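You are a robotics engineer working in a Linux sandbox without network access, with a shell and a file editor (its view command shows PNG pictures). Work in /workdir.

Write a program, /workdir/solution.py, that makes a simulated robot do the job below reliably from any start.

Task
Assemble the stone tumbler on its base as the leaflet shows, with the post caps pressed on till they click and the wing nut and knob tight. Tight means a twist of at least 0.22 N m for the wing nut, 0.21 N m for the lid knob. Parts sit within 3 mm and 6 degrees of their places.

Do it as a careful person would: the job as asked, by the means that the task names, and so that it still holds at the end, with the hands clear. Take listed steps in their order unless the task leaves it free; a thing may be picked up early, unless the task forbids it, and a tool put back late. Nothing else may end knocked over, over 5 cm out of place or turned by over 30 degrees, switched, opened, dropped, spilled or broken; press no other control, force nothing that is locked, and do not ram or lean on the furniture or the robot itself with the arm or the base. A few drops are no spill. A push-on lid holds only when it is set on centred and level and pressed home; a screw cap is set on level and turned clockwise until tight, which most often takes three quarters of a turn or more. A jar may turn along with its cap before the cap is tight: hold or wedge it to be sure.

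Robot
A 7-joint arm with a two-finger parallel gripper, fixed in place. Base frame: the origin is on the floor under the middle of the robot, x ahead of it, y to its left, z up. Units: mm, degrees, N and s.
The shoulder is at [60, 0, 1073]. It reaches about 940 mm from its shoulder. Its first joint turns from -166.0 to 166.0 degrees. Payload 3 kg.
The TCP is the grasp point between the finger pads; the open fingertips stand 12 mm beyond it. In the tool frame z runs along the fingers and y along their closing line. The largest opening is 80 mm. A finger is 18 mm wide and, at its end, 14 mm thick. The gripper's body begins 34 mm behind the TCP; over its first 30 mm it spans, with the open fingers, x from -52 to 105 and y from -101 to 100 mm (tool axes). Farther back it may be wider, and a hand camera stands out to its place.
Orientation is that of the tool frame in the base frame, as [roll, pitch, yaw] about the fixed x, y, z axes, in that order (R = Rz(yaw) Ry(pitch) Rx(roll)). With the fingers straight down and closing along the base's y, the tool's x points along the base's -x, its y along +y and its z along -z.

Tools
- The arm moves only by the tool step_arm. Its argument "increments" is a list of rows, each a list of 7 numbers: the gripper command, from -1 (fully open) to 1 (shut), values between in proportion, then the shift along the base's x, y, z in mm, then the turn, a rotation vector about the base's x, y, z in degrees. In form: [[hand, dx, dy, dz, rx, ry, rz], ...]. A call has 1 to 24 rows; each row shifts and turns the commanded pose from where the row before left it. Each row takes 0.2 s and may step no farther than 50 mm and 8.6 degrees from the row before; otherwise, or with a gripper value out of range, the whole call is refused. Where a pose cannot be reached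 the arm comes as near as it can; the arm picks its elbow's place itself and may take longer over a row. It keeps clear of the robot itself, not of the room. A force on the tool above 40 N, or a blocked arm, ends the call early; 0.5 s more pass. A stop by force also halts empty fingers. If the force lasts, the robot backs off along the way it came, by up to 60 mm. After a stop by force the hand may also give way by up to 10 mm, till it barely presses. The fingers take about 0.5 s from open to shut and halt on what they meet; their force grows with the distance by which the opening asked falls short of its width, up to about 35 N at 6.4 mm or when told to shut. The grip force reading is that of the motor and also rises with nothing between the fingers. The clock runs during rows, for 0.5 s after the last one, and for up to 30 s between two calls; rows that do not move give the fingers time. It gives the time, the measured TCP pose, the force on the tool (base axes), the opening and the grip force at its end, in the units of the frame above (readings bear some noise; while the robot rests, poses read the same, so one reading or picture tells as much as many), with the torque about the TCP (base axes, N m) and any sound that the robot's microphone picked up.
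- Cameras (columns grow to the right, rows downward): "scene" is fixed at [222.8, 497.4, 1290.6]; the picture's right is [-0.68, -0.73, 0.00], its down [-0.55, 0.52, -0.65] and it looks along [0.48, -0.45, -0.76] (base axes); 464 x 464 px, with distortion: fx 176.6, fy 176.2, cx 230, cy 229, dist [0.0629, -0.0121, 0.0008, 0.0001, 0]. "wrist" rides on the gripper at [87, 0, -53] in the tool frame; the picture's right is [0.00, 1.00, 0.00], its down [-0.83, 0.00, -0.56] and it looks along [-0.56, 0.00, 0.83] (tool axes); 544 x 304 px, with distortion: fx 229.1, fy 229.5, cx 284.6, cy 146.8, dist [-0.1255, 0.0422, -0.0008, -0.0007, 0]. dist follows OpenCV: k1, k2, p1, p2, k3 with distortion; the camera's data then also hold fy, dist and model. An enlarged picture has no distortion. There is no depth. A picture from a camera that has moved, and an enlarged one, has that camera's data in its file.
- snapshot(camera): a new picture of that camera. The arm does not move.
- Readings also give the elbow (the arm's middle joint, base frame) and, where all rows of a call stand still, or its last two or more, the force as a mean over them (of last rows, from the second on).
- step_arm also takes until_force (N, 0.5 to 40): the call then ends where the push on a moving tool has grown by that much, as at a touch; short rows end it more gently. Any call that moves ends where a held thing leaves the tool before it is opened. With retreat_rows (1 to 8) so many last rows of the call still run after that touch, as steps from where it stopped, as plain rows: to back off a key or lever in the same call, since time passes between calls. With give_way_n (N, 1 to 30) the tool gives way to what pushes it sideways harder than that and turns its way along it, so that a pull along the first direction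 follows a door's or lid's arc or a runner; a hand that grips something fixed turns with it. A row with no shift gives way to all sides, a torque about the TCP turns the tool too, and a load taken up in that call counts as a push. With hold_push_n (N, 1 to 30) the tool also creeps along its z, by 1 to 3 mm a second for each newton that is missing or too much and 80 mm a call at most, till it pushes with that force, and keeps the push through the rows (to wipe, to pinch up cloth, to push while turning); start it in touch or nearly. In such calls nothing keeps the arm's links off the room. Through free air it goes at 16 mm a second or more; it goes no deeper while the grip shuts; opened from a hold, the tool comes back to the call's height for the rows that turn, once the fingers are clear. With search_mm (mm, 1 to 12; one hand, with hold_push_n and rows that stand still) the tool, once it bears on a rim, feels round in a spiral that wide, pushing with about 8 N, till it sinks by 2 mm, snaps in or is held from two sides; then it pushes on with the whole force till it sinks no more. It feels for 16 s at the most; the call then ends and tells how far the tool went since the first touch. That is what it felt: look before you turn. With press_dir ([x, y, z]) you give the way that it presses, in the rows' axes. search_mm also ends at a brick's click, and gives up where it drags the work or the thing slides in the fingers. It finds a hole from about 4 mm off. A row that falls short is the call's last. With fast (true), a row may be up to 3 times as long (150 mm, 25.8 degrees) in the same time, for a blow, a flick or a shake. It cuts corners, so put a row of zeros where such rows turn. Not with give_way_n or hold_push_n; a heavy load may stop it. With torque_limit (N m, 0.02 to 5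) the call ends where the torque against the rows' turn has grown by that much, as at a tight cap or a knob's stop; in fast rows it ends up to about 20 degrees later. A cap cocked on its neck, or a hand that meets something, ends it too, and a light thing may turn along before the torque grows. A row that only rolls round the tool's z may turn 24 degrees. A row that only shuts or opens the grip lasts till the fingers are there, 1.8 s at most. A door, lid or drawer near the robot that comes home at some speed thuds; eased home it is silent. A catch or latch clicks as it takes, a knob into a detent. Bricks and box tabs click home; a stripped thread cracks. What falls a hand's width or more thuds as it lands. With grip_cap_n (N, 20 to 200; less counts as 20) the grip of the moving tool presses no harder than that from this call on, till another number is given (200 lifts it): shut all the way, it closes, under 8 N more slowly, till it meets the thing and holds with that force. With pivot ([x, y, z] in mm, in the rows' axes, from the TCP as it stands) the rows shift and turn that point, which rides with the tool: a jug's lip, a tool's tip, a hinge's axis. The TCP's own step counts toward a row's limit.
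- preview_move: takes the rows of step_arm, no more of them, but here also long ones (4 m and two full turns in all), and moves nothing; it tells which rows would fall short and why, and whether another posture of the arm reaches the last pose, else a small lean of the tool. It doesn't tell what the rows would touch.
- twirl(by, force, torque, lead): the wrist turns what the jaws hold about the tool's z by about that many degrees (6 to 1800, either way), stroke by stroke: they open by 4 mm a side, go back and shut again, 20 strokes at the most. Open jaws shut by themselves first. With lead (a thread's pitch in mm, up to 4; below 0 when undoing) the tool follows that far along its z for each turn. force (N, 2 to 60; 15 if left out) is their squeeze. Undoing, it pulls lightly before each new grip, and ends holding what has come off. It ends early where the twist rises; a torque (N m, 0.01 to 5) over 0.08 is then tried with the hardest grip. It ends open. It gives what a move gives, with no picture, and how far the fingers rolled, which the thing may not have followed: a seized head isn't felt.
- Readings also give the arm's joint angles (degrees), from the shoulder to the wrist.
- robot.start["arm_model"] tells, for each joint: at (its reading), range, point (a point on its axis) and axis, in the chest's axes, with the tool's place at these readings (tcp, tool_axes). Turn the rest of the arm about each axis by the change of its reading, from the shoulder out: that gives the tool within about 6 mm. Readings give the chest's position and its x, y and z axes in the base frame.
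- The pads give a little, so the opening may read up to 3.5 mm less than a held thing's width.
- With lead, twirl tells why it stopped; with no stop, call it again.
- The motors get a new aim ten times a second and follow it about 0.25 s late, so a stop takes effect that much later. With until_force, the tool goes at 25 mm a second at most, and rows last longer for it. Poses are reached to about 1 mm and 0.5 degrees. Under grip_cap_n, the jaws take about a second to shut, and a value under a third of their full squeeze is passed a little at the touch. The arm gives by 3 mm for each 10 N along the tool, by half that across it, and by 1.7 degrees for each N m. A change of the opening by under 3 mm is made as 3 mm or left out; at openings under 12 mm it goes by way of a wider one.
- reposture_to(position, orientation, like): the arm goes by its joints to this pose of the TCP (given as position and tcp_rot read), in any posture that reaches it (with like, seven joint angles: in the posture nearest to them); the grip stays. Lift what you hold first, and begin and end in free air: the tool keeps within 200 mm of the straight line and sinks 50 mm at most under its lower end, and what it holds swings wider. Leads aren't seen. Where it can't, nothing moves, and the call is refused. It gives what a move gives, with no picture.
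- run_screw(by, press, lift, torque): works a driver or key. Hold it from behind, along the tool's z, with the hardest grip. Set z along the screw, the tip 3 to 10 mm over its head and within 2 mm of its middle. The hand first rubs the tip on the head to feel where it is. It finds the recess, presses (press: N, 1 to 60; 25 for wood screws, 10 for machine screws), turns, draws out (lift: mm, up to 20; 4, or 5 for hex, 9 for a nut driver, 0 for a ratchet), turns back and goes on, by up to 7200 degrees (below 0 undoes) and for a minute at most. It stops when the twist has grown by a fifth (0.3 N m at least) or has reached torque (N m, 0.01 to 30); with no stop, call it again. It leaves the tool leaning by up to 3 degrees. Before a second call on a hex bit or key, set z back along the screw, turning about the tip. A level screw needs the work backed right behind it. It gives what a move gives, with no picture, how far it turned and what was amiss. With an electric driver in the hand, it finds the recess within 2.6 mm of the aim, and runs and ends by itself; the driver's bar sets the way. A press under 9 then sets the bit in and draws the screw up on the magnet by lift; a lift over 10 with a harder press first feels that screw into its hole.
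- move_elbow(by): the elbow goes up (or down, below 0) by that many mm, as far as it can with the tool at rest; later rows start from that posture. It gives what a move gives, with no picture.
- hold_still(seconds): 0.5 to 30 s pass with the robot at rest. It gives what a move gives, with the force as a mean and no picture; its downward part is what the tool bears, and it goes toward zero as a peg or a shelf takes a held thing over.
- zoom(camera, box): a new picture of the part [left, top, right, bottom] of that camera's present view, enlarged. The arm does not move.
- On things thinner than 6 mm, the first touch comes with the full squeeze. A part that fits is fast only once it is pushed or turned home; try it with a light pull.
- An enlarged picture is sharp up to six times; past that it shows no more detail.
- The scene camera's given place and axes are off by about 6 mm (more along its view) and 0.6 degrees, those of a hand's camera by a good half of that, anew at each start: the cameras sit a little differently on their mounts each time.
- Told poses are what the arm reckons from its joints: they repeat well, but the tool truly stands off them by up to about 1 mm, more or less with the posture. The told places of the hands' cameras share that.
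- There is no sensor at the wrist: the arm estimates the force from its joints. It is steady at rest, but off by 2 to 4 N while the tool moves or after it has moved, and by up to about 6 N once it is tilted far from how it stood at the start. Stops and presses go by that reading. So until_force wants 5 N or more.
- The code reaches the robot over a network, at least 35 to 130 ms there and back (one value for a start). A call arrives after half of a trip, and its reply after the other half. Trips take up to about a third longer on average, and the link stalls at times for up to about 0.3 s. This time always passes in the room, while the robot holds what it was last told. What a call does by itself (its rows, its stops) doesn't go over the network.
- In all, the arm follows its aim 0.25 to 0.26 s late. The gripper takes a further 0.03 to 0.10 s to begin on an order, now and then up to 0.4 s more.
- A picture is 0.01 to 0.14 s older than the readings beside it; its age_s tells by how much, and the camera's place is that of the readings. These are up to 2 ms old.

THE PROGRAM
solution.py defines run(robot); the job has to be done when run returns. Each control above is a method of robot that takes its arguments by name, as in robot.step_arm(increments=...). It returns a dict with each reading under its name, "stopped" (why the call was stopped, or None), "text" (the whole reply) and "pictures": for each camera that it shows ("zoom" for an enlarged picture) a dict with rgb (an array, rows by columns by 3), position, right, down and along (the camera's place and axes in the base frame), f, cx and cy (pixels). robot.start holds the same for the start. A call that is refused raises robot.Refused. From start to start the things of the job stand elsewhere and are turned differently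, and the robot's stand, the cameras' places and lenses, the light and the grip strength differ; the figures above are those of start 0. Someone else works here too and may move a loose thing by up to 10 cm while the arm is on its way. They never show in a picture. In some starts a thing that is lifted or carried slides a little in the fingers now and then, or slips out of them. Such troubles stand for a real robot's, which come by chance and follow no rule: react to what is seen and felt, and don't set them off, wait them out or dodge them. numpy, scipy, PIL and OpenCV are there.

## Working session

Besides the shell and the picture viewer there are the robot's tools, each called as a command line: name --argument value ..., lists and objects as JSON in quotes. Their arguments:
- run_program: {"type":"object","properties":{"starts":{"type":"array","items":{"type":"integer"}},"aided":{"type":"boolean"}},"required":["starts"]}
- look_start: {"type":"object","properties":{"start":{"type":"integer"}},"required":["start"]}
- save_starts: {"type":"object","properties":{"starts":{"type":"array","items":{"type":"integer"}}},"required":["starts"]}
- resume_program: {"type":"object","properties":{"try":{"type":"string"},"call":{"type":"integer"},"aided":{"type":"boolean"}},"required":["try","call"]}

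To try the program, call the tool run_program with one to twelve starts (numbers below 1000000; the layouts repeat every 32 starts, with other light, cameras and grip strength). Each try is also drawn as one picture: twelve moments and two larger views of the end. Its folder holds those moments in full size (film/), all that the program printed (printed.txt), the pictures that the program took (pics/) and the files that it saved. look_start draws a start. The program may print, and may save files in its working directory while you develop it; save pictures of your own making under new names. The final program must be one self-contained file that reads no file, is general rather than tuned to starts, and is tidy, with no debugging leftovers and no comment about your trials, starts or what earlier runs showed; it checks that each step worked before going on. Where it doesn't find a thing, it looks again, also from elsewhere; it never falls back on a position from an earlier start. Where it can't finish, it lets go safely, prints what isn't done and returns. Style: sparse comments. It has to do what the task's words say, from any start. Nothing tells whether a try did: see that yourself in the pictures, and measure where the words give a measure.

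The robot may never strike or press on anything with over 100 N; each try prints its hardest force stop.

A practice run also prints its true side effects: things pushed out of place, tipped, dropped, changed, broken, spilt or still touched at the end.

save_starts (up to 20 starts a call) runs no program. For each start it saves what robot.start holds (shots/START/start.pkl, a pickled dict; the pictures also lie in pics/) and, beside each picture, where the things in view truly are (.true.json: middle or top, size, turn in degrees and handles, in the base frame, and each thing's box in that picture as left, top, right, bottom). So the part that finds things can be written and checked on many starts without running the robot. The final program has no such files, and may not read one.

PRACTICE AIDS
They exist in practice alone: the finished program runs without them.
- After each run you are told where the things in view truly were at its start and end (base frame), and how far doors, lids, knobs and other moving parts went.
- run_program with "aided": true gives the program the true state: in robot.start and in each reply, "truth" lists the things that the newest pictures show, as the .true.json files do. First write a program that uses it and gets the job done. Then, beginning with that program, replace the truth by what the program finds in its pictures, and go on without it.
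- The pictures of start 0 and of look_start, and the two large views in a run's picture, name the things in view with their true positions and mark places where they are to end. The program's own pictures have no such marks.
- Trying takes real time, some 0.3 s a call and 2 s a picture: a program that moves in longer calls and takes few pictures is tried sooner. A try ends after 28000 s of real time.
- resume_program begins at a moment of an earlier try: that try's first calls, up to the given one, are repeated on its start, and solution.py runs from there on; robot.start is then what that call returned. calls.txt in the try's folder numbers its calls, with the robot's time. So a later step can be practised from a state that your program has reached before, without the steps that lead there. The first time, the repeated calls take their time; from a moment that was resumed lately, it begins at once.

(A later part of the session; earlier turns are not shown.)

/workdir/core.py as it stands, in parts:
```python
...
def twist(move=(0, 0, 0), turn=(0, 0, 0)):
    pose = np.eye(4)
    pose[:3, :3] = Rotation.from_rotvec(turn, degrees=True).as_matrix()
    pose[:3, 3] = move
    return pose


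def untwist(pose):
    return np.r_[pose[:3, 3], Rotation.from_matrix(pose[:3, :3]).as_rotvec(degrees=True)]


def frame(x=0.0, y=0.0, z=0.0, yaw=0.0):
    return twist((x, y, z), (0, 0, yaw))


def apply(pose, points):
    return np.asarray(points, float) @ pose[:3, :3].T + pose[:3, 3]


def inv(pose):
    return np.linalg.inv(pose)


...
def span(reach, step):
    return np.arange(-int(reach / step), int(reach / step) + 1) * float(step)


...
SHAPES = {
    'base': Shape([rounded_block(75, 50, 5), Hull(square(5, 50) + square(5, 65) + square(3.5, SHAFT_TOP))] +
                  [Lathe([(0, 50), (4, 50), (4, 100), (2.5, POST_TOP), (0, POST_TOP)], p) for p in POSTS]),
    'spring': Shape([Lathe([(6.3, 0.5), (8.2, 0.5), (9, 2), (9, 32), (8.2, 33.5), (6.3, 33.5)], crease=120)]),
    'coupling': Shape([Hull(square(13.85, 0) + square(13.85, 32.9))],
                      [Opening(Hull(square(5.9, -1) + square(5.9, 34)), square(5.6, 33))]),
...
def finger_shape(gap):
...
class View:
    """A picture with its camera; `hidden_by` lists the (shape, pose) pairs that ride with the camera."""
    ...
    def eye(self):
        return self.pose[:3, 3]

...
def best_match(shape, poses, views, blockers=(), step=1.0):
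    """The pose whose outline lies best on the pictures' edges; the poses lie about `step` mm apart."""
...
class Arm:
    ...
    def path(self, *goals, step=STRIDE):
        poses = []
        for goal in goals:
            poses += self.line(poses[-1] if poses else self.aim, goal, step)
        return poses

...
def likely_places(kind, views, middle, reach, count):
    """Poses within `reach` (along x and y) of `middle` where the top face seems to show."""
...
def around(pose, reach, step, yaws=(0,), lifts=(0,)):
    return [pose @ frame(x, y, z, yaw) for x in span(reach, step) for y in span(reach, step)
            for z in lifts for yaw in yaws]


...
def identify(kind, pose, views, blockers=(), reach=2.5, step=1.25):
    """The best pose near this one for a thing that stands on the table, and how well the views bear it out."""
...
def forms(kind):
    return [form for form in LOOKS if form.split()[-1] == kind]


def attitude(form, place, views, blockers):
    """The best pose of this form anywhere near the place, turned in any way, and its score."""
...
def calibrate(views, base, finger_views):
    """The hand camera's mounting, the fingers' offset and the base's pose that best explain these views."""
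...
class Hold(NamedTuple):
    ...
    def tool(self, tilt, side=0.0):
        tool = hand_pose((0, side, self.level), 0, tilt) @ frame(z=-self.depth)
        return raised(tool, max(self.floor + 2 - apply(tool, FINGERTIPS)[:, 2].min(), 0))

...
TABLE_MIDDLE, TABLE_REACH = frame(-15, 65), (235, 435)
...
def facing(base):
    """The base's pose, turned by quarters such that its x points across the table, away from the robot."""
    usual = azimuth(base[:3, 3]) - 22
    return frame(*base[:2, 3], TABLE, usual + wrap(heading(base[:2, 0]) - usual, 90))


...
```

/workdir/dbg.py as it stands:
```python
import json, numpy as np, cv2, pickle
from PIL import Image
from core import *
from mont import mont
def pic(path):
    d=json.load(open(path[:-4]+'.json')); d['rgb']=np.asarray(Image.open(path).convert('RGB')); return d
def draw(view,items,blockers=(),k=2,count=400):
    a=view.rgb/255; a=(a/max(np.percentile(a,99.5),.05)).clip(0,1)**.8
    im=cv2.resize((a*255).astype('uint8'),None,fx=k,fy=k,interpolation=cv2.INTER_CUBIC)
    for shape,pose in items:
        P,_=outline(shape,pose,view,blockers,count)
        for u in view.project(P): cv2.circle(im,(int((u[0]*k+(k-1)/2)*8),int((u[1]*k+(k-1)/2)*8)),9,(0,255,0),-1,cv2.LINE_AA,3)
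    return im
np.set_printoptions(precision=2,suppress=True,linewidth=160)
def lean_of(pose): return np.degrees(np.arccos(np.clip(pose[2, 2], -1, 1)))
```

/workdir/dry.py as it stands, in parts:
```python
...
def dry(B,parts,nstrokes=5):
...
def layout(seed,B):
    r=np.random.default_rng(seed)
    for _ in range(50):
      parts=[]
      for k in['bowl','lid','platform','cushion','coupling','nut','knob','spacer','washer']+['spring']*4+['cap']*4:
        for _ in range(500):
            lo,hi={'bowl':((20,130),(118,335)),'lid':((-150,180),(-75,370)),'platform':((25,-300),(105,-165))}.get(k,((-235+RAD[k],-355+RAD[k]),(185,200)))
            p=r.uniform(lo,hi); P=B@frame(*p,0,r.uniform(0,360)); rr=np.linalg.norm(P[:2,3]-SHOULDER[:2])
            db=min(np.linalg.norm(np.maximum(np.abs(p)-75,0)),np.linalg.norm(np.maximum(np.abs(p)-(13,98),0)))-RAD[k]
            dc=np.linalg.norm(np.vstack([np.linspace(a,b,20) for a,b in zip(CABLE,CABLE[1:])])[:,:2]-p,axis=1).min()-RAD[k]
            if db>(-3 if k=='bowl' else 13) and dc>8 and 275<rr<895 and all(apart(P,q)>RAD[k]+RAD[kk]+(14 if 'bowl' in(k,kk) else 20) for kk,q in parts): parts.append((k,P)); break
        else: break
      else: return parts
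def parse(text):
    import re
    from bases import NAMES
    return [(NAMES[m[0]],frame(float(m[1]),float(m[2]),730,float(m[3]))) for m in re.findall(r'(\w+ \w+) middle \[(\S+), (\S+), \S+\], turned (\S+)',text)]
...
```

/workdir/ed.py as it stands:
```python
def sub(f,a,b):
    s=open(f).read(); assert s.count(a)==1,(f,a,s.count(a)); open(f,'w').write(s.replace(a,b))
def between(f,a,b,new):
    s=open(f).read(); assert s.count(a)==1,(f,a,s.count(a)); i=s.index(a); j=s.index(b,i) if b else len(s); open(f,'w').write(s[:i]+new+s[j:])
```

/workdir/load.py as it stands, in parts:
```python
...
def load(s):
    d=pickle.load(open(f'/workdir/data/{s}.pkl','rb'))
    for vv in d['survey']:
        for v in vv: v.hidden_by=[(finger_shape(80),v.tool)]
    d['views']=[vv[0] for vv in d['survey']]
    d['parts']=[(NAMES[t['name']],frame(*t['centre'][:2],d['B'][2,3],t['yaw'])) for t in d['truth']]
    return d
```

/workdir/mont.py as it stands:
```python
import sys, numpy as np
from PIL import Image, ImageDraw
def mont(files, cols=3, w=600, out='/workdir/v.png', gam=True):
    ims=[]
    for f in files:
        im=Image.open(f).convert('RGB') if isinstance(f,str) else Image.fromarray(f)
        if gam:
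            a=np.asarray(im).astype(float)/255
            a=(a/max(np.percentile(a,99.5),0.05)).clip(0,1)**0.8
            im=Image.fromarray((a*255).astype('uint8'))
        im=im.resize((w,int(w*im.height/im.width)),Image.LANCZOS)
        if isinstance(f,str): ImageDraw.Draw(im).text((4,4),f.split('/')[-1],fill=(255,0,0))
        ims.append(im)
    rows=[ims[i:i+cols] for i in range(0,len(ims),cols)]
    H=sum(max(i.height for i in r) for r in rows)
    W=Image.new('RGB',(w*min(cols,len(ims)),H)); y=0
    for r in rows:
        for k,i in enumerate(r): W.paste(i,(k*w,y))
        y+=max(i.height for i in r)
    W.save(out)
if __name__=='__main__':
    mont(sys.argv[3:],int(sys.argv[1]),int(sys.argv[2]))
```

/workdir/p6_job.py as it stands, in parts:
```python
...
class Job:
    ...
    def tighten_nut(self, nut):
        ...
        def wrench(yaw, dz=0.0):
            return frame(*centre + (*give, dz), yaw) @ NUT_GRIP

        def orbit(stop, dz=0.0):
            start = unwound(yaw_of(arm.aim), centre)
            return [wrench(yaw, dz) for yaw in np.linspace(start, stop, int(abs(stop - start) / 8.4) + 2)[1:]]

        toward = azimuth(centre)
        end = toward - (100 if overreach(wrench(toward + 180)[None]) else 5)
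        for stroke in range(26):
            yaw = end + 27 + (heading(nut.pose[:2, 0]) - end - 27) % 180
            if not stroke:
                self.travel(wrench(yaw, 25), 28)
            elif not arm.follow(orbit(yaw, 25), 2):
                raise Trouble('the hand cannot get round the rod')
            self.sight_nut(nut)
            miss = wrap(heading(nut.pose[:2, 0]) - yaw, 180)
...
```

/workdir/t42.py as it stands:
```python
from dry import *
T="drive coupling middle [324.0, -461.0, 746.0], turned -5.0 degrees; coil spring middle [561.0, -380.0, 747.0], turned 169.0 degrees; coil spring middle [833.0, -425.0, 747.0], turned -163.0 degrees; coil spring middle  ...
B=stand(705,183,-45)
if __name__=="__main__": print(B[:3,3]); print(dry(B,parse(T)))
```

run_program --starts '[18]' --aided true

```text
start 18: the program ran to its end; ended at 106 s after 41 calls; force stops 0; side effects: none; picture: runs/063_start18/film.png
truly, at the start (base frame, mm): drive coupling middle [324.0, -461.0, 746.0], turned -5.0 degrees; coil spring middle [561.0, -380.0, 747.0], turned 169.0 degrees; coil spring middle [833.0, -425.0, 747.0], turned -163.0 degrees; coil spring middle [445.0, -378.0, 747.0], turned 28.0 degrees; coil spring middle [502.0, -385.0, 747.0], turned 17.0 degrees; bowl platform middle [581.0, -571.0, 794.0], turned 7.0 degrees; bowl cushion middle [776.0, -479.0, 735.0], turned -153.0 degrees; tumbler bowl middle [892.0, -271.0, 767.0], turned 141.0 degrees; steel spacer middle [386.0, -493.0, 735.0], turned 74.0 degrees; bowl lid middle [773.0, -97.0, 744.0], turned -136.0 degrees; nylon washer middle [381.0, -391.0, 735.0], turned 99.0 degrees; post cap middle [640.0, -195.0, 740.0], turned -32.0 degrees; post cap middle [743.0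, -254.0, 740.0], turned -73.0 degrees; post cap middle [692.0, -503.0, 740.0], turned 95.0 degrees; post cap middle [472.0, -633.0, 740.0], turned 150.0 degrees; wing nut middle [565.0, -301.0, 739.0], turned -145.0 degrees
truly, at the end (base frame, mm): drive coupling middle [324.0, -461.0, 746.0], turned -5.0 degrees; coil spring middle [561.0, -380.0, 747.0], turned 169.0 degrees; coil spring middle [833.0, -425.0, 747.0], turned -163.0 degrees; coil spring middle [445.0, -378.0, 747.0], turned 28.0 degrees; coil spring middle [502.0, -385.0, 747.0], turned 17.0 degrees; bowl platform middle [581.0, -571.0, 794.0], turned 7.0 degrees; bowl cushion middle [776.0, -479.0, 735.0], turned -153.0 degrees; tumbler bowl middle [892.0, -271.0, 767.0], turned 141.0 degrees; steel spacer middle [386.0, -493.0, 735.0], turned 74.0 degrees; bowl lid middle [773.0, -97.0, 744.0], turned -136.0 degrees; nylon washer middle [381.0, -391.0, 735.0], turned 99.0 degrees; post cap middle [640.0, -195.0, 740.0], turned -32.0 degrees; post cap middle [743.0, -254.0, 740.0], turned -73.0 degrees; post cap middle [692.0, -503.0, 740.0], turned 95.0 degrees; post cap middle [472.0, -633.0, 740.0], turned 150.0 degrees; wing nut middle [565.0, -301.0, 739.0], turned -145.0 degrees
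```

```bash
cd /workdir; cut -c1-170 runs/063_start18/log.txt; ls runs/063_start18/pics | grep png | tr '\n' ' '; cd runs/063_start18/pics; python3 /workdir/mont.py 2 900 $(ls *_wrist.png | sed -n 2,5p)
```

```text
guess [ 708.   -356.    730.      0.      0.     41.31] 0.20 0.27
guess [ 632.97 -430.67  730.      0.      0.     41.31] 0.09 0.12
guess [ 766.42 -467.26  730.      0.      0.     17.77] 0.04 0.12
wrist [ 689.97 -371.84  730.      0.      0.    -45.  ] 0.29
  basefit [ 0.11  0.86  0.73  0.2   0.   -0.28] 0.67
  basefit [-1.16 -1.37  0.95  0.07 -0.27 -0.19] 0.81
  basefit [-0.71  0.15  1.2   0.26  0.14 -0.27] 0.67
  basefit [-2.07  1.16  0.97  0.06  0.25 -0.15] 0.65
  basefit [-3.13 -0.55  0.98 -0.22 -0.07 -0.21] 0.74
  basefit [-3.33 -0.99  0.9  -0.23 -0.03 -0.24] 0.73
cal [   0.89   -1.49    3.18    0.07   -0.21   -0.12  687.26 -369.31  730.    -45.21] 1.49 0.52 []
  basefit [ 0.24  0.09 -0.06 -0.05 -0.   -0.02] 0.67
  basefit [ 0.14  0.08 -0.14  0.08 -0.02  0.01] 0.81
  basefit [-0.33 -0.14  0.1   0.01  0.14 -0.07] 0.67
  basefit [ 0.06 -0.05 -0.11  0.06  0.    0.05] 0.65
  basefit [-0.09 -0.   -0.1   0.03 -0.07 -0.02] 0.74
  basefit [-0.04  0.05  0.16  0.01 -0.04  0.02] 0.73
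cal [   0.9    -1.51    3.31    0.08   -0.21   -0.13  687.26 -369.31  729.83  -45.21] 1.39 0.50 [ 0.68 -0.06 -0.05  0.45 -0.19  0.09]
base [ 687.26 -369.31  729.83    0.      0.    -45.21] 36.60 [ -76.5   44.3   59.8   90.8  -47.    55.3 -154.8]
found cap [ 469.73 -632.79  -45.21] 0.84
found cap [ 691.19 -502.79  -45.21] 0.77
found cap [ 640.17 -194.13  -45.21] 0.77
found spring [ 832.89 -425.53  -45.21] 0.75
found cushion [ 775.07 -479.06  -45.21] 0.73
found spring [ 559.94 -379.45  -45.21] 0.71
found lid [772.41 -97.03 -45.21] 0.71
found knob [ 477.38 -475.49  -45.21] 0.68
found spring [ 500.7  -383.65  -45.21] 0.64
found platform [ 579.9  -570.27    6.79] 0.62
found bowl [ 892.68 -271.07  -45.21] 0.60
found washer [ 379.58 -391.16  -45.21] 0.57
found spacer [ 385.4  -492.82  -45.21] 0.55
found coupling [ 322.76 -459.89   -0.21] 0.51
found cap [ 741.6  -253.72  -45.21] 0.50
found nut [ 564.65 -300.8    34.56] 0.47
found spring [ 443.28 -377.25  -45.21] 0.44
real 95 {'zoom': [11, 7.3], 'step_arm': [21, 37.9], 'snapshot': [9, 5.2]}
000_scene.png 000_wrist.png 001_zoom.png 002_zoom.png 003_zoom.png 007_wrist.png 010_zoom.png 012_zoom.png 015_zoom.png 017_zoom.png 020_zoom.png 022_zoom.png 024_zoom.png 027_zoom.png 031_wrist.png 033_wrist.png 036_wrist.png 038_wrist.png 042_wrist.png 044_wrist.png 047_wrist.png 049_wrist.png 
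```

View /workdir/v.png

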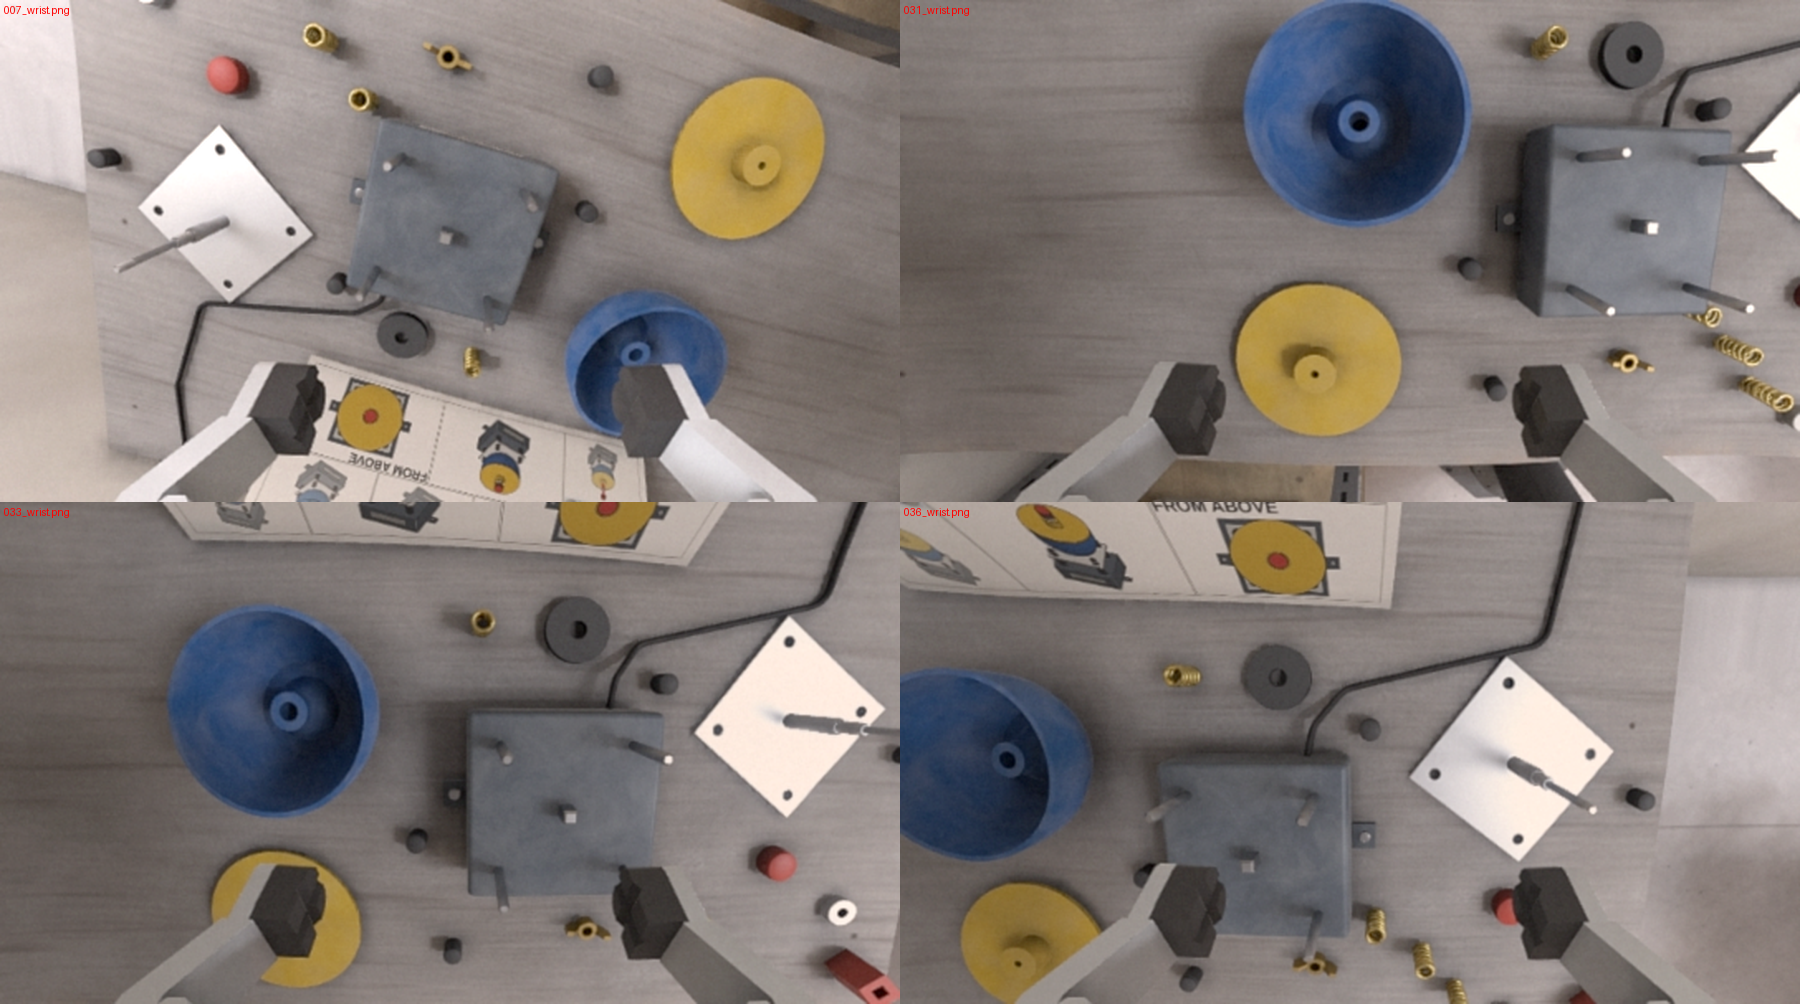

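```bash
cd /workdir; sed -i 's/275<rr<895/275<rr<(890 if RAD[k]>50 else 810)/' dry.py; cat > t45.py <<'E'
from t42 import *
P=parse(T.replace('833.0, -425.0','620.0, -130.0').replace('776.0, -479.0','520.0, -200.0').replace('505.0, -450.0','477.0, -475.0'))
print(dry(B,P))
E
(timeout 560 python3 t45.py > o1.txt 2>&1 &) ; timeout 560 python3 dry.py 2 "[(638,275,1),(688,225,2),(688,275,3),(738,175,4),(705,133,7),(655,333,10),(638,325,6),(588,425,9),(438,375,12),(438,225,15),(488,125,18),(588,75,21),(688,75,24),(388,325,27)]"; cat o1.txt
```

```text
(688, 225, 2) r724 39s ok=True t=574
(638, 275, 1) r695 40s ok=True stretch={'approach<take': 711} t=578
(688, 275, 3) r741 28s ok=True t=561
(738, 175, 4) r758 32s ok=True notes=['cap r651 c5->T', 'cap r699 c0->T', 'cap r533 c10'] t=600
(705, 133, 7) r717 25s ok=True t=557
(655, 333, 10) r735 28s ok=True notes=['knob r789 c2->T'] stretch={'approach<take': 706} t=590
(638, 325, 6) r716 26s ok=True stretch={'take': 706} t=562
(588, 425, 9) r726 33s ok=True events=['OUT approach<take r528 z977 q[  17.   -2.   17.  146.   42.    8. -209.] x1'] notes=['cap r638 c7->T'] stretch={'approach<take': 706} t=607
(438, 375, 12) r577 27s ok=True stretch={'approach<take': 706, 'take': 712, 'carry<put': 709} t=562
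(438, 225, 15) r492 37s ok=True events=['OUT approach<take r375 z815 q[ 22.   8.   1. 155. -94.  11. 119.] x1'] t=599
(488, 125, 18) r504 36s ok=True events=['OUT approach<take r388 z810 q[  -4.   12.    6.  151. -106.    8.  119.] x1'] notes=['cap r390 c7->T', 'cap r390 c7->T'] t=628
(588, 75, 21) r593 31s ok=True notes=['nut r751 c1->T', 'knob r615 c0->T'] t=602
(688, 75, 24) r692 26s ok=True events=['OUT tighten_nut r693 z895 q[  4.  41.  12.  86. -38.  65. 119.] x1', 'OUT tighten_nut r694 z895 q[  8.  42.   6.  83. -33.  67. 119.] x1'] notes=['cap r791 c8->T'] stretch={'take': 709, 'carry<put': 707} t=575
(388, 325, 27) r506 26s ok=True t=560
{'ok': True, 'events': [], 'notes': ['cap r729 c4->T', 'cap r808 c15->T'], 'rooms': {}, 'stretch': {'take': 708, 'carry<put': 706}, 't': 602}
```

```bash
cd /workdir; python3 - <<'E'
from ed import *
sub('p6_job.py',"end = toward - (100 if","end = toward - (90 if")
E
sh build.sh; timeout 300 python3 dry.py 2 "[(688,75,24),(688,275,3),(738,175,4),(638,275,1)]"; awk 'length>120' final.py; cp final.py solution.py; cp final.py vers/v2.py
```

```text
(688, 275, 3) r741 26s ok=True t=560
(688, 75, 24) r692 31s ok=True notes=['cap r791 c8->T'] stretch={'take': 709, 'carry<put': 707} t=576
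(738, 175, 4) r758 26s ok=True notes=['cap r651 c5->T', 'cap r699 c0->T', 'cap r533 c10'] stretch={'measure_rod': 718, 'tighten_nut': 717} t=601
(638, 275, 1) r695 22s ok=True stretch={'approach<take': 711} t=577
```

run_program --starts '[19,20]'

```text
start 19: the program ran to its end; ended at 1366 s after 749 calls; force stops 0; side effects: none; picture: runs/064_start19/film.png
truly, at the start (base frame, mm): drive coupling middle [453.0, 212.0, 746.0], turned -24.0 degrees; coil spring middle [397.0, 267.0, 747.0], turned 128.0 degrees; coil spring middle [729.0, 273.0, 747.0], turned 103.0 degrees; coil spring middle [449.0, 311.0, 747.0], turned -88.0 degrees; coil spring middle [423.0, 42.0, 747.0], turned -81.0 degrees; bowl platform middle [668.0, 41.0, 794.0], turned 12.0 degrees; bowl cushion middle [497.0, -26.0, 735.0], turned -171.0 degrees; tumbler bowl middle [659.0, 524.0, 767.0], turned -9.0 degrees; steel spacer middle [419.0, -14.0, 735.0], turned 1.0 degrees; bowl lid middle [446.0, 520.0, 744.0], turned -137.0 degrees; nylon washer middle [389.0, 158.0, 735.0], turned 128.0 degrees; post cap middle [617.0, 397.0, 740.0], turned 6.0 degrees; post cap middle [464.0, 123.0, 740.0], turned 50.0 degrees; post cap middle [464.0, 379.0, 740.0], turned 94.0 degrees; post cap middle [704.0, 198.0, 740.0], turned -112.0 degrees; wing nut middle [520.0, 81.0, 739.0], turned 154.0 degrees
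truly, at the end (base frame, mm): coil spring middle [547.0, 223.0, 797.0], turned 103.0 degrees; coil spring middle [650.0, 225.0, 797.0], turned -87.0 degrees; bowl platform middle [598.0, 275.0, 878.0], turned -1.0 degrees; tumbler bowl middle [598.0, 274.0, 866.0], turned 3.0 degrees; bowl lid middle [598.0, 274.0, 912.0], turned -137.0 degrees; nylon washer middle [598.0, 275.0, 931.0], turned 132.0 degrees; post cap middle [548.0, 325.0, 829.0], turned 6.0 degrees; post cap middle [648.0, 325.0, 829.0], turned 50.0 degrees; post cap middle [548.0, 225.0, 830.0], turned 93.0 degrees; post cap middle [648.0, 225.0, 830.0], turned -62.0 degrees; lid knob middle [598.0, 275.0, 945.0], turned -42.0 degrees
Setback: the arm stopped on its way: stopped in row 7: the held thing left the tool; the commanded pose is now the measured one.
The tumbler is assembled.

start 20: the program ran to its end; ended at 964 s after 417 calls; force stops 0; side effects: none; picture: runs/064_start20/film.png
truly, at the start (base frame, mm): drive coupling middle [118.0, 536.0, 746.0], turned -73.0 degrees; coil spring middle [232.0, 445.0, 747.0], turned 152.0 degrees; coil spring middle [226.0, 320.0, 747.0], turned -94.0 degrees; coil spring middle [314.0, 730.0, 747.0], turned -172.0 degrees; coil spring middle [394.0, 668.0, 747.0], turned -169.0 degrees; bowl platform middle [515.0, 439.0, 794.0], turned 141.0 degrees; bowl cushion middle [179.0, 488.0, 735.0], turned 131.0 degrees; tumbler bowl middle [184.0, 814.0, 767.0], turned 38.0 degrees; steel spacer middle [132.0, 436.0, 735.0], turned -25.0 degrees; bowl lid middle [16.0, 670.0, 744.0], turned -113.0 degrees; nylon washer middle [421.0, 379.0, 735.0], turned -134.0 degrees; post cap middle [79.0, 487.0, 740.0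], turned -46.0 degrees; post cap middle [272.0, 708.0, 740.0], turned 108.0 degrees; post cap middle [356.0, 457.0, 740.0], turned -68.0 degrees; post cap middle [180.0, 392.0, 740.0], turned -34.0 degrees; wing nut middle [376.0, 286.0, 739.0], turned 157.0 degrees
truly, at the end (base frame, mm): drive coupling middle [263.0, 582.0, 796.0], turned -45.0 degrees; coil spring middle [192.0, 582.0, 797.0], turned 152.0 degrees; coil spring middle [263.0, 654.0, 797.0], turned -94.0 degrees; coil spring middle [262.0, 777.0, 739.0], turned -175.0 degrees; coil spring middle [264.0, 511.0, 797.0], turned -166.0 degrees; bowl platform middle [515.0, 439.0, 794.0], turned 141.0 degrees; bowl cushion middle [179.0, 488.0, 735.0], turned 131.0 degrees; tumbler bowl middle [176.0, 734.0, 767.0], turned 57.0 degrees; steel spacer middle [132.0, 436.0, 735.0], turned -25.0 degrees; bowl lid middle [16.0, 670.0, 744.0], turned -113.0 degrees; nylon washer middle [421.0, 379.0, 735.0], turned -134.0 degrees; post cap middle [79.0, 487.0, 740.0], turned -46.0 degrees; post cap middle [272.0, 708.0, 740.0], turned 108.0 degrees; post cap middle [356.0, 457.0, 740.0], turned -68.0 degrees; post cap middle [180.0, 392.0, 740.0], turned -34.0 degrees; wing nut middle [376.0, 286.0, 739.0], turned 157.0 degrees
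Setback: the arm stopped on its way: stopped in row 7: the held thing left the tool; the commanded pose is now the measured one.
Setback: the spring slipped out of the fingers.
Setback: no spring is to be had.
Setback: no spring is to be had.
Setback: the arm stopped on its way: stopped in row 6: the held thing left the tool; the commanded pose is now the measured one.
Setback: no spring is to be had.
Setback: no spring is to be had.
Setback: no spring is to be had.
Not done: fit the spring; fit the platform; fit the cap; fit the cap; fit the cap; fit the cap; fit the cushion; fit the bowl; fit the spacer; fit the nut; fit the lid; fit the washer; fit the knob.
```

```bash
cd /workdir
d=runs/064_start20; grep snapshot $d/calls.txt | awk 'NR%8==2{printf "%s@%s ",$1,$2}'; echo; ls $d/pics | grep png | sed 's/.png//;s/_zoom/z/;s/_wrist/w/' | tr '\n' ' '
```

```text
25@54.1 134@257.6 170@331.2 204@426.7 227@481.9 253@549.1 272@587.1 309@674.0 336@744.2 354@794.4 376@841.7 
000_scene 000w 001z 002z 003z 007w 010z 012z 015z 017z 020z 022z 024z 027z 031w 033w 036w 038w 042w 044w 047w 049w 052z 054z 062z 064z 073z 077z 079z 084z 086z 097z 101z 103z 108z 110z 119z 122z 127z 132z 134z 144z 147z 150z 154z 160w 162w 164w 166w 170w 172w 174w 176w 179z 181z 185z 191z 199w 202w 204w 206w 209w 211w 214w 216w 220z 222z 225z 229z 231z 234z 238w 240w 242w 244w 247w 250w 252w 254w 257z 259z 263w 265w 267w 269w 273w 275w 277w 279w 283z 285z 288z 291w 294w 296w 298w 301w 303w 305w 307w 312w 314w 316w 318w 321w 323w 325w 327w 331z 333z 336z 338z 340z 346z 351w 353w 355w 357w 360w 362w 364w 366w 370z 372z 375z 379w 381w 383w 385w 389w 391w 393w 395w 398w 400w 403w 408w 411w 413w 415w 417w 421w 424w 426w 428w 431w 433w 435w 437w 441z 443z 446z 449z 451z 454z 458z 460z 463z 
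```

View /workdir/runs/064_start20/film.png

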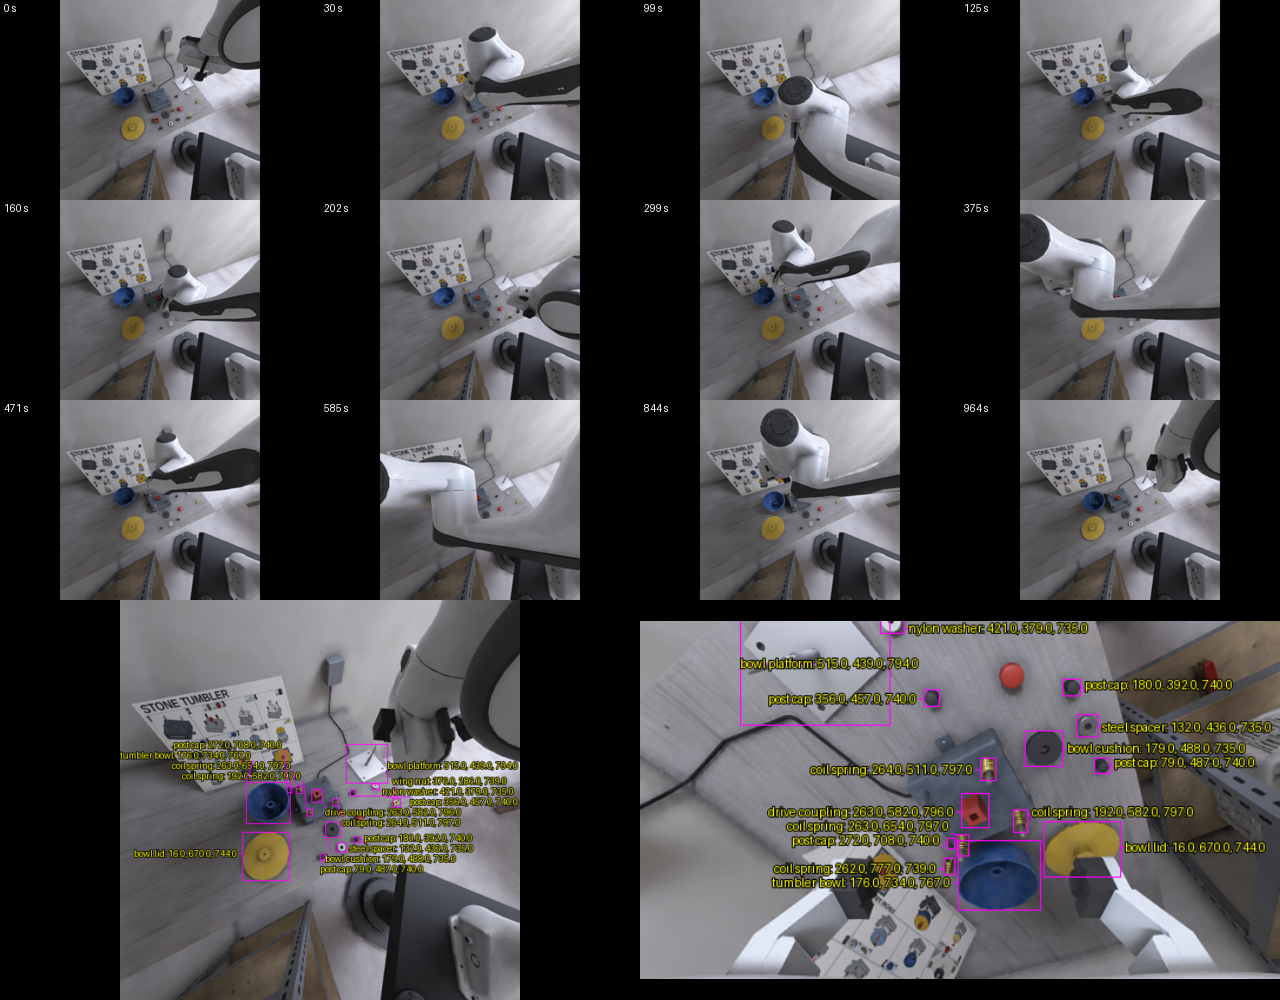

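```bash
cd /workdir/runs/064_start20/pics; python3 /workdir/mont.py 6 330 $(ls *_zoom.png | awk -F_ '$1>=122')
```

```text
(no output)
```

View /workdir/v.png

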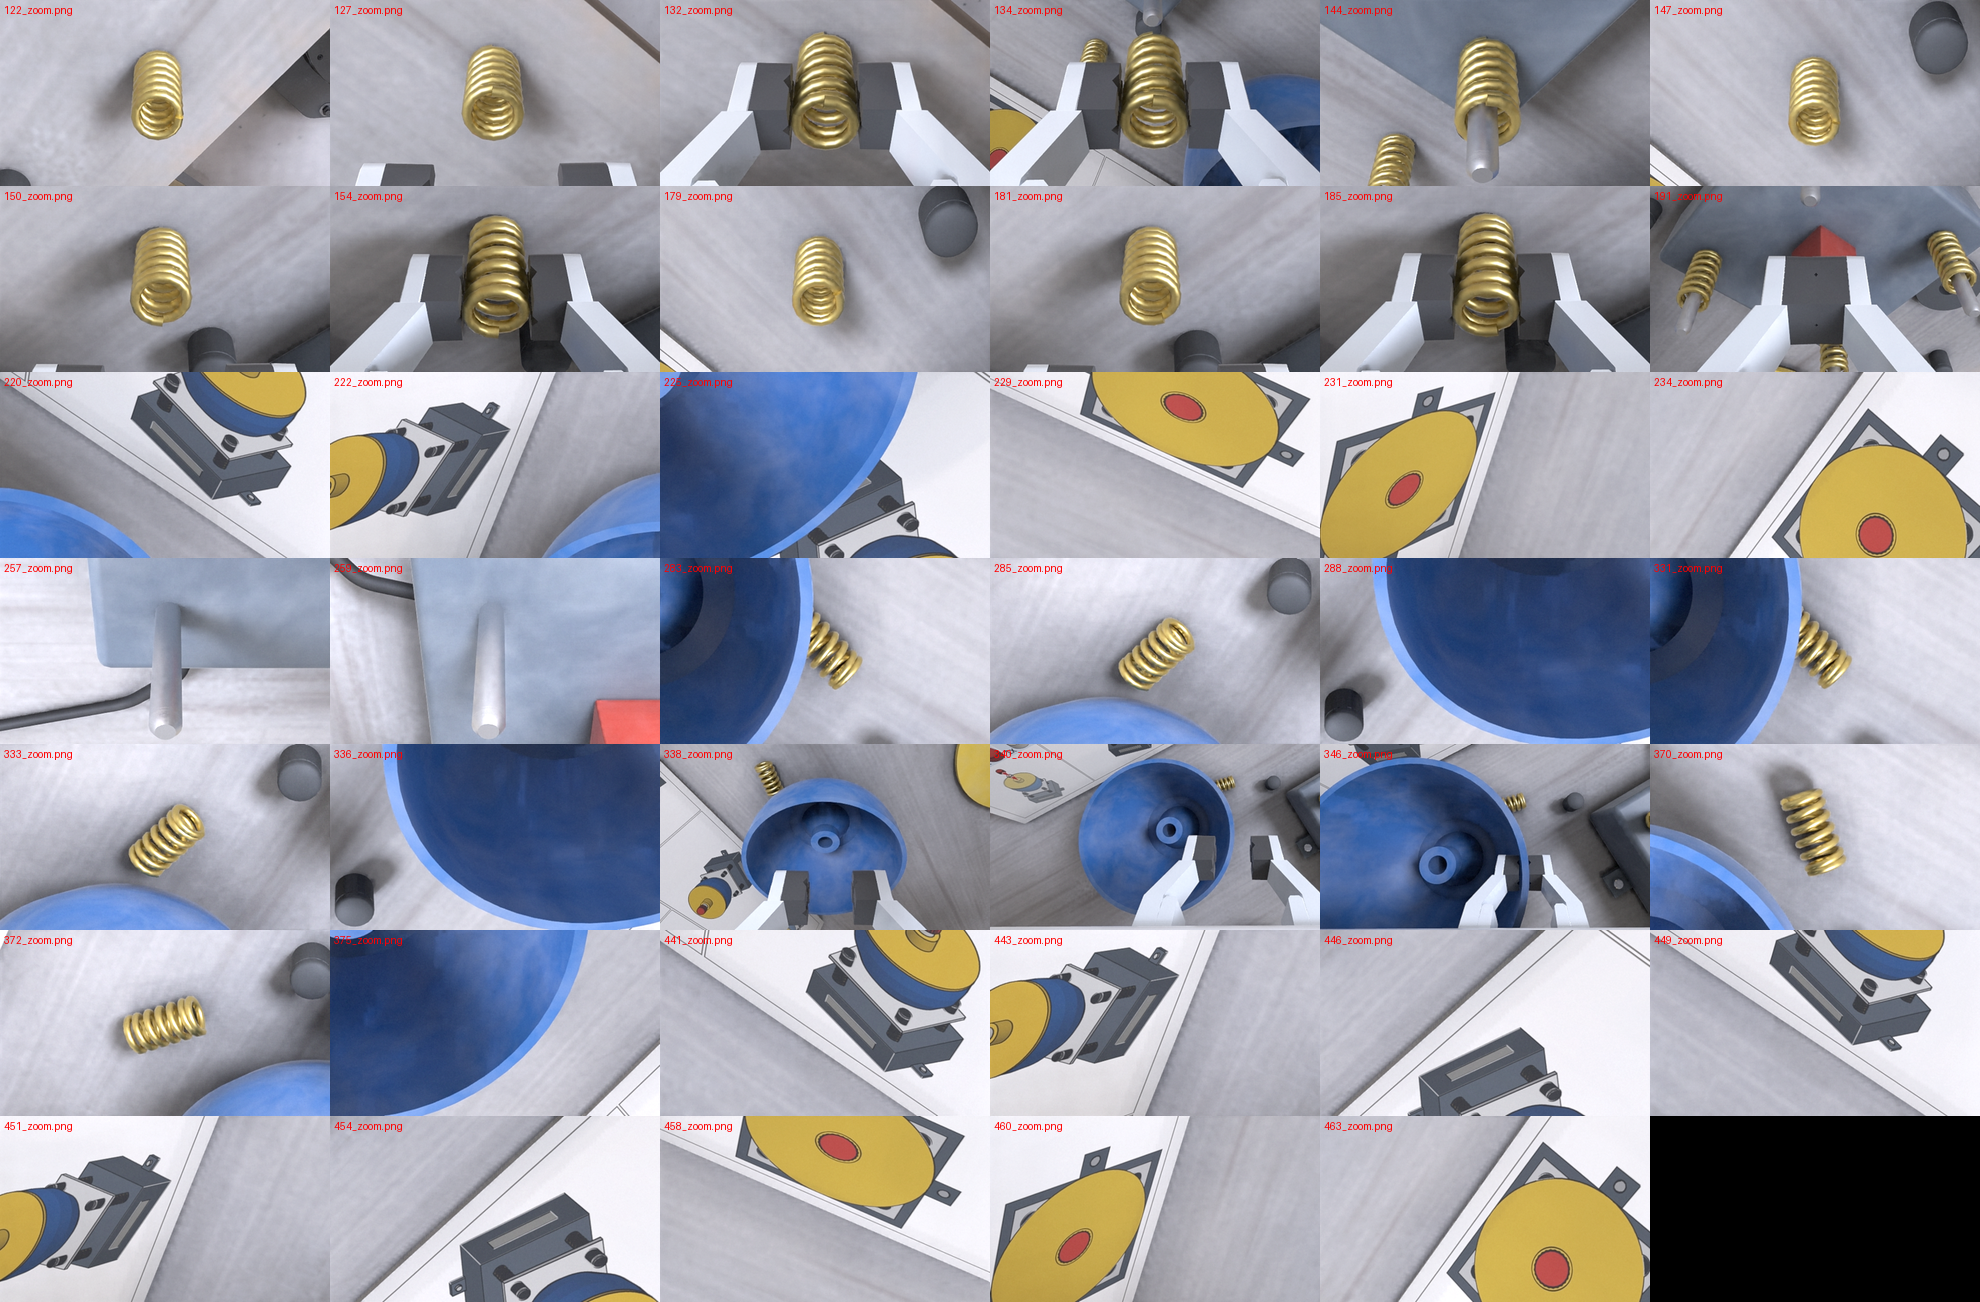

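```bash
cd /workdir; cat > off.py <<'E'
from dbg import *
import core, glob, os
core.log=lambda *a:None; core.keep=lambda *a:None
def setup(d):
    w0=pic(d+'/pics/000_wrist.png'); st=pickle.load(open('shots/0/start.pkl','rb'))
    T0=twist(st['position'],Rotation.from_euler('xyz',st['tcp_rot'],degrees=True).as_rotvec(degrees=True)); br=inv(T0)@View(st['pictures']['wrist']).told
    def view(n,mount=np.eye(4),gap=80):
        f=glob.glob(f'{d}/pics/{n:03d}_*.png')[0]; v=View(pic(f),mount); v.tool=v.told@inv(br); v.gap=gap; v.hidden_by=[(finger_shape(gap),v.tool)]; return v
    zs=[int(os.path.basename(f)[:3]) for f in sorted(glob.glob(d+'/pics/*_zoom.png'))]; ws=[int(os.path.basename(f)[:3]) for f in sorted(glob.glob(d+'/pics/*_wrist.png'))]
    zs=[n for n in zs if n>ws[1]][:8]; first=view(ws[1]); B=facing(likely_places('base',[first],frame(*first.tool[:2,3],730),(150,150),1)[0][0])
    mount,off,B=calibrate([view(n) for n in zs[:6]],B,[view(zs[6],gap=30),view(zs[7],gap=55)])
    return B,(lambda n,gap=80:view(n,mount,gap)),ws[2:]
E
cat > t46.py <<'E'
from off import *
B,view,ws=setup('runs/064_start20'); print(untwist(B))
S=[ws[i:i+8] for i in range(0,len(ws),8)]
for s in S[2:]:
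    V=[view(n) for n in s]; out=[]
    for form in forms('spring'):
        for k,(P,s0) in enumerate(likely_places(form,V,B@TABLE_MIDDLE,TABLE_REACH,7)):
            p,sc,col=identify(form,P,V,[(SHAPES['base'],B)]); uv=apply(inv(B),p[:3,3])[:2]
            if abs(uv[0]-130)<50 and abs(uv[1]-130)<70: out.append(f'{form} #{k} {uv.round()} s0 {s0:.2f} sc {sc:.2f} col {col:.2f} => {sc*col**.5:.2f}')
    print(s[0],*out,sep=' | ')
for ns,uv in (((283,285,288),(135,140)),((331,333,336),(135,140)),((370,372,375),(137,138))):
    V=[view(n) for n in ns]
    for form in forms('spring'):
        p,s=attitude(form,B@frame(*uv),V,[]); print(ns,form,apply(inv(B),p[:3,3]).round(),round(s,2),[round(float(best_match(SHAPES[form],around(p,2.4,.6,span(9,3)),[v],[],.6)[1]),2) for v in V])
E
timeout 570 python3 t46.py; cd runs/064_start20/pics; python3 /workdir/mont.py 3 660 199_wrist.png 202_wrist.png 379_wrist.png 381_wrist.png 408_wrist.png 411_wrist.png
```

```text
[263.12 581.22 730.44   0.     0.    44.88]
199 | spring #1 [125. 133.] s0 0.16 sc 0.20 col 0.46 => 0.13 | lying spring #4 [126. 137.] s0 0.12 sc 0.30 col 0.68 => 0.25
238 | spring #2 [128. 133.] s0 0.09 sc 0.12 col 0.43 => 0.08 | lying spring #4 [128. 143.] s0 0.12 sc 0.40 col 0.65 => 0.32
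263 | spring #1 [128. 133.] s0 0.09 sc 0.15 col 0.43 => 0.10 | lying spring #3 [128. 143.] s0 0.13 sc 0.41 col 0.65 => 0.33
291 | spring #1 [126. 134.] s0 0.10 sc 0.26 col 0.51 => 0.19 | lying spring #5 [128. 143.] s0 0.12 sc 0.46 col 0.50 => 0.33
312 | spring #1 [126. 133.] s0 0.11 sc 0.23 col 0.61 => 0.18 | spring #4 [129. 145.] s0 0.08 sc 0.35 col 0.30 => 0.19 | lying spring #2 [128. 142.] s0 0.13 sc 0.46 col 0.56 => 0.34
351 | spring #5 [145. 145.] s0 0.09 sc 0.13 col 0.21 => 0.06 | lying spring #0 [136. 139.] s0 0.21 sc 0.53 col 0.64 => 0.43
379 | spring #1 [143. 149.] s0 0.12 sc 0.27 col 0.22 => 0.13 | spring #2 [131. 131.] s0 0.11 sc 0.29 col 0.33 => 0.17 | lying spring #0 [137. 139.] s0 0.28 sc 0.64 col 0.90 => 0.61 | lying spring #6 [144. 148.] s0 0.11 sc 0.34 col 0.84 => 0.31
398 | spring #1 [145. 144.] s0 0.15 sc 0.22 col 0.26 => 0.11 | spring #2 [131. 130.] s0 0.09 sc 0.19 col 0.34 => 0.11 | lying spring #0 [138. 139.] s0 0.29 sc 0.52 col 0.64 => 0.42 | lying spring #3 [144. 149.] s0 0.13 sc 0.33 col 0.80 => 0.30
421 | spring #1 [142. 141.] s0 0.12 sc 0.16 col 0.34 => 0.09 | lying spring #0 [137. 140.] s0 0.30 sc 0.55 col 0.59 => 0.42 | lying spring #3 [144. 149.] s0 0.14 sc 0.33 col 0.82 => 0.30 | lying spring #6 [129. 128.] s0 0.12 sc 0.25 col 0.71 => 0.21
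(283, 285, 288) spring [129. 140.   0.] 0.23 [0.48, 0.21, 0.03]
(283, 285, 288) lying spring [127. 144.   0.] 0.35 [0.31, 0.68, 0.05]
(331, 333, 336) spring [130. 140.   0.] 0.24 [0.51, 0.21, 0.02]
(331, 333, 336) lying spring [128. 144.   0.] 0.36 [0.36, 0.68, 0.05]
(370, 372, 375) spring [144. 148.   0.] 0.19 [0.39, 0.2, 0.01]
(370, 372, 375) lying spring [136. 139.   0.] 0.44 [0.64, 0.58, 0.09]
```

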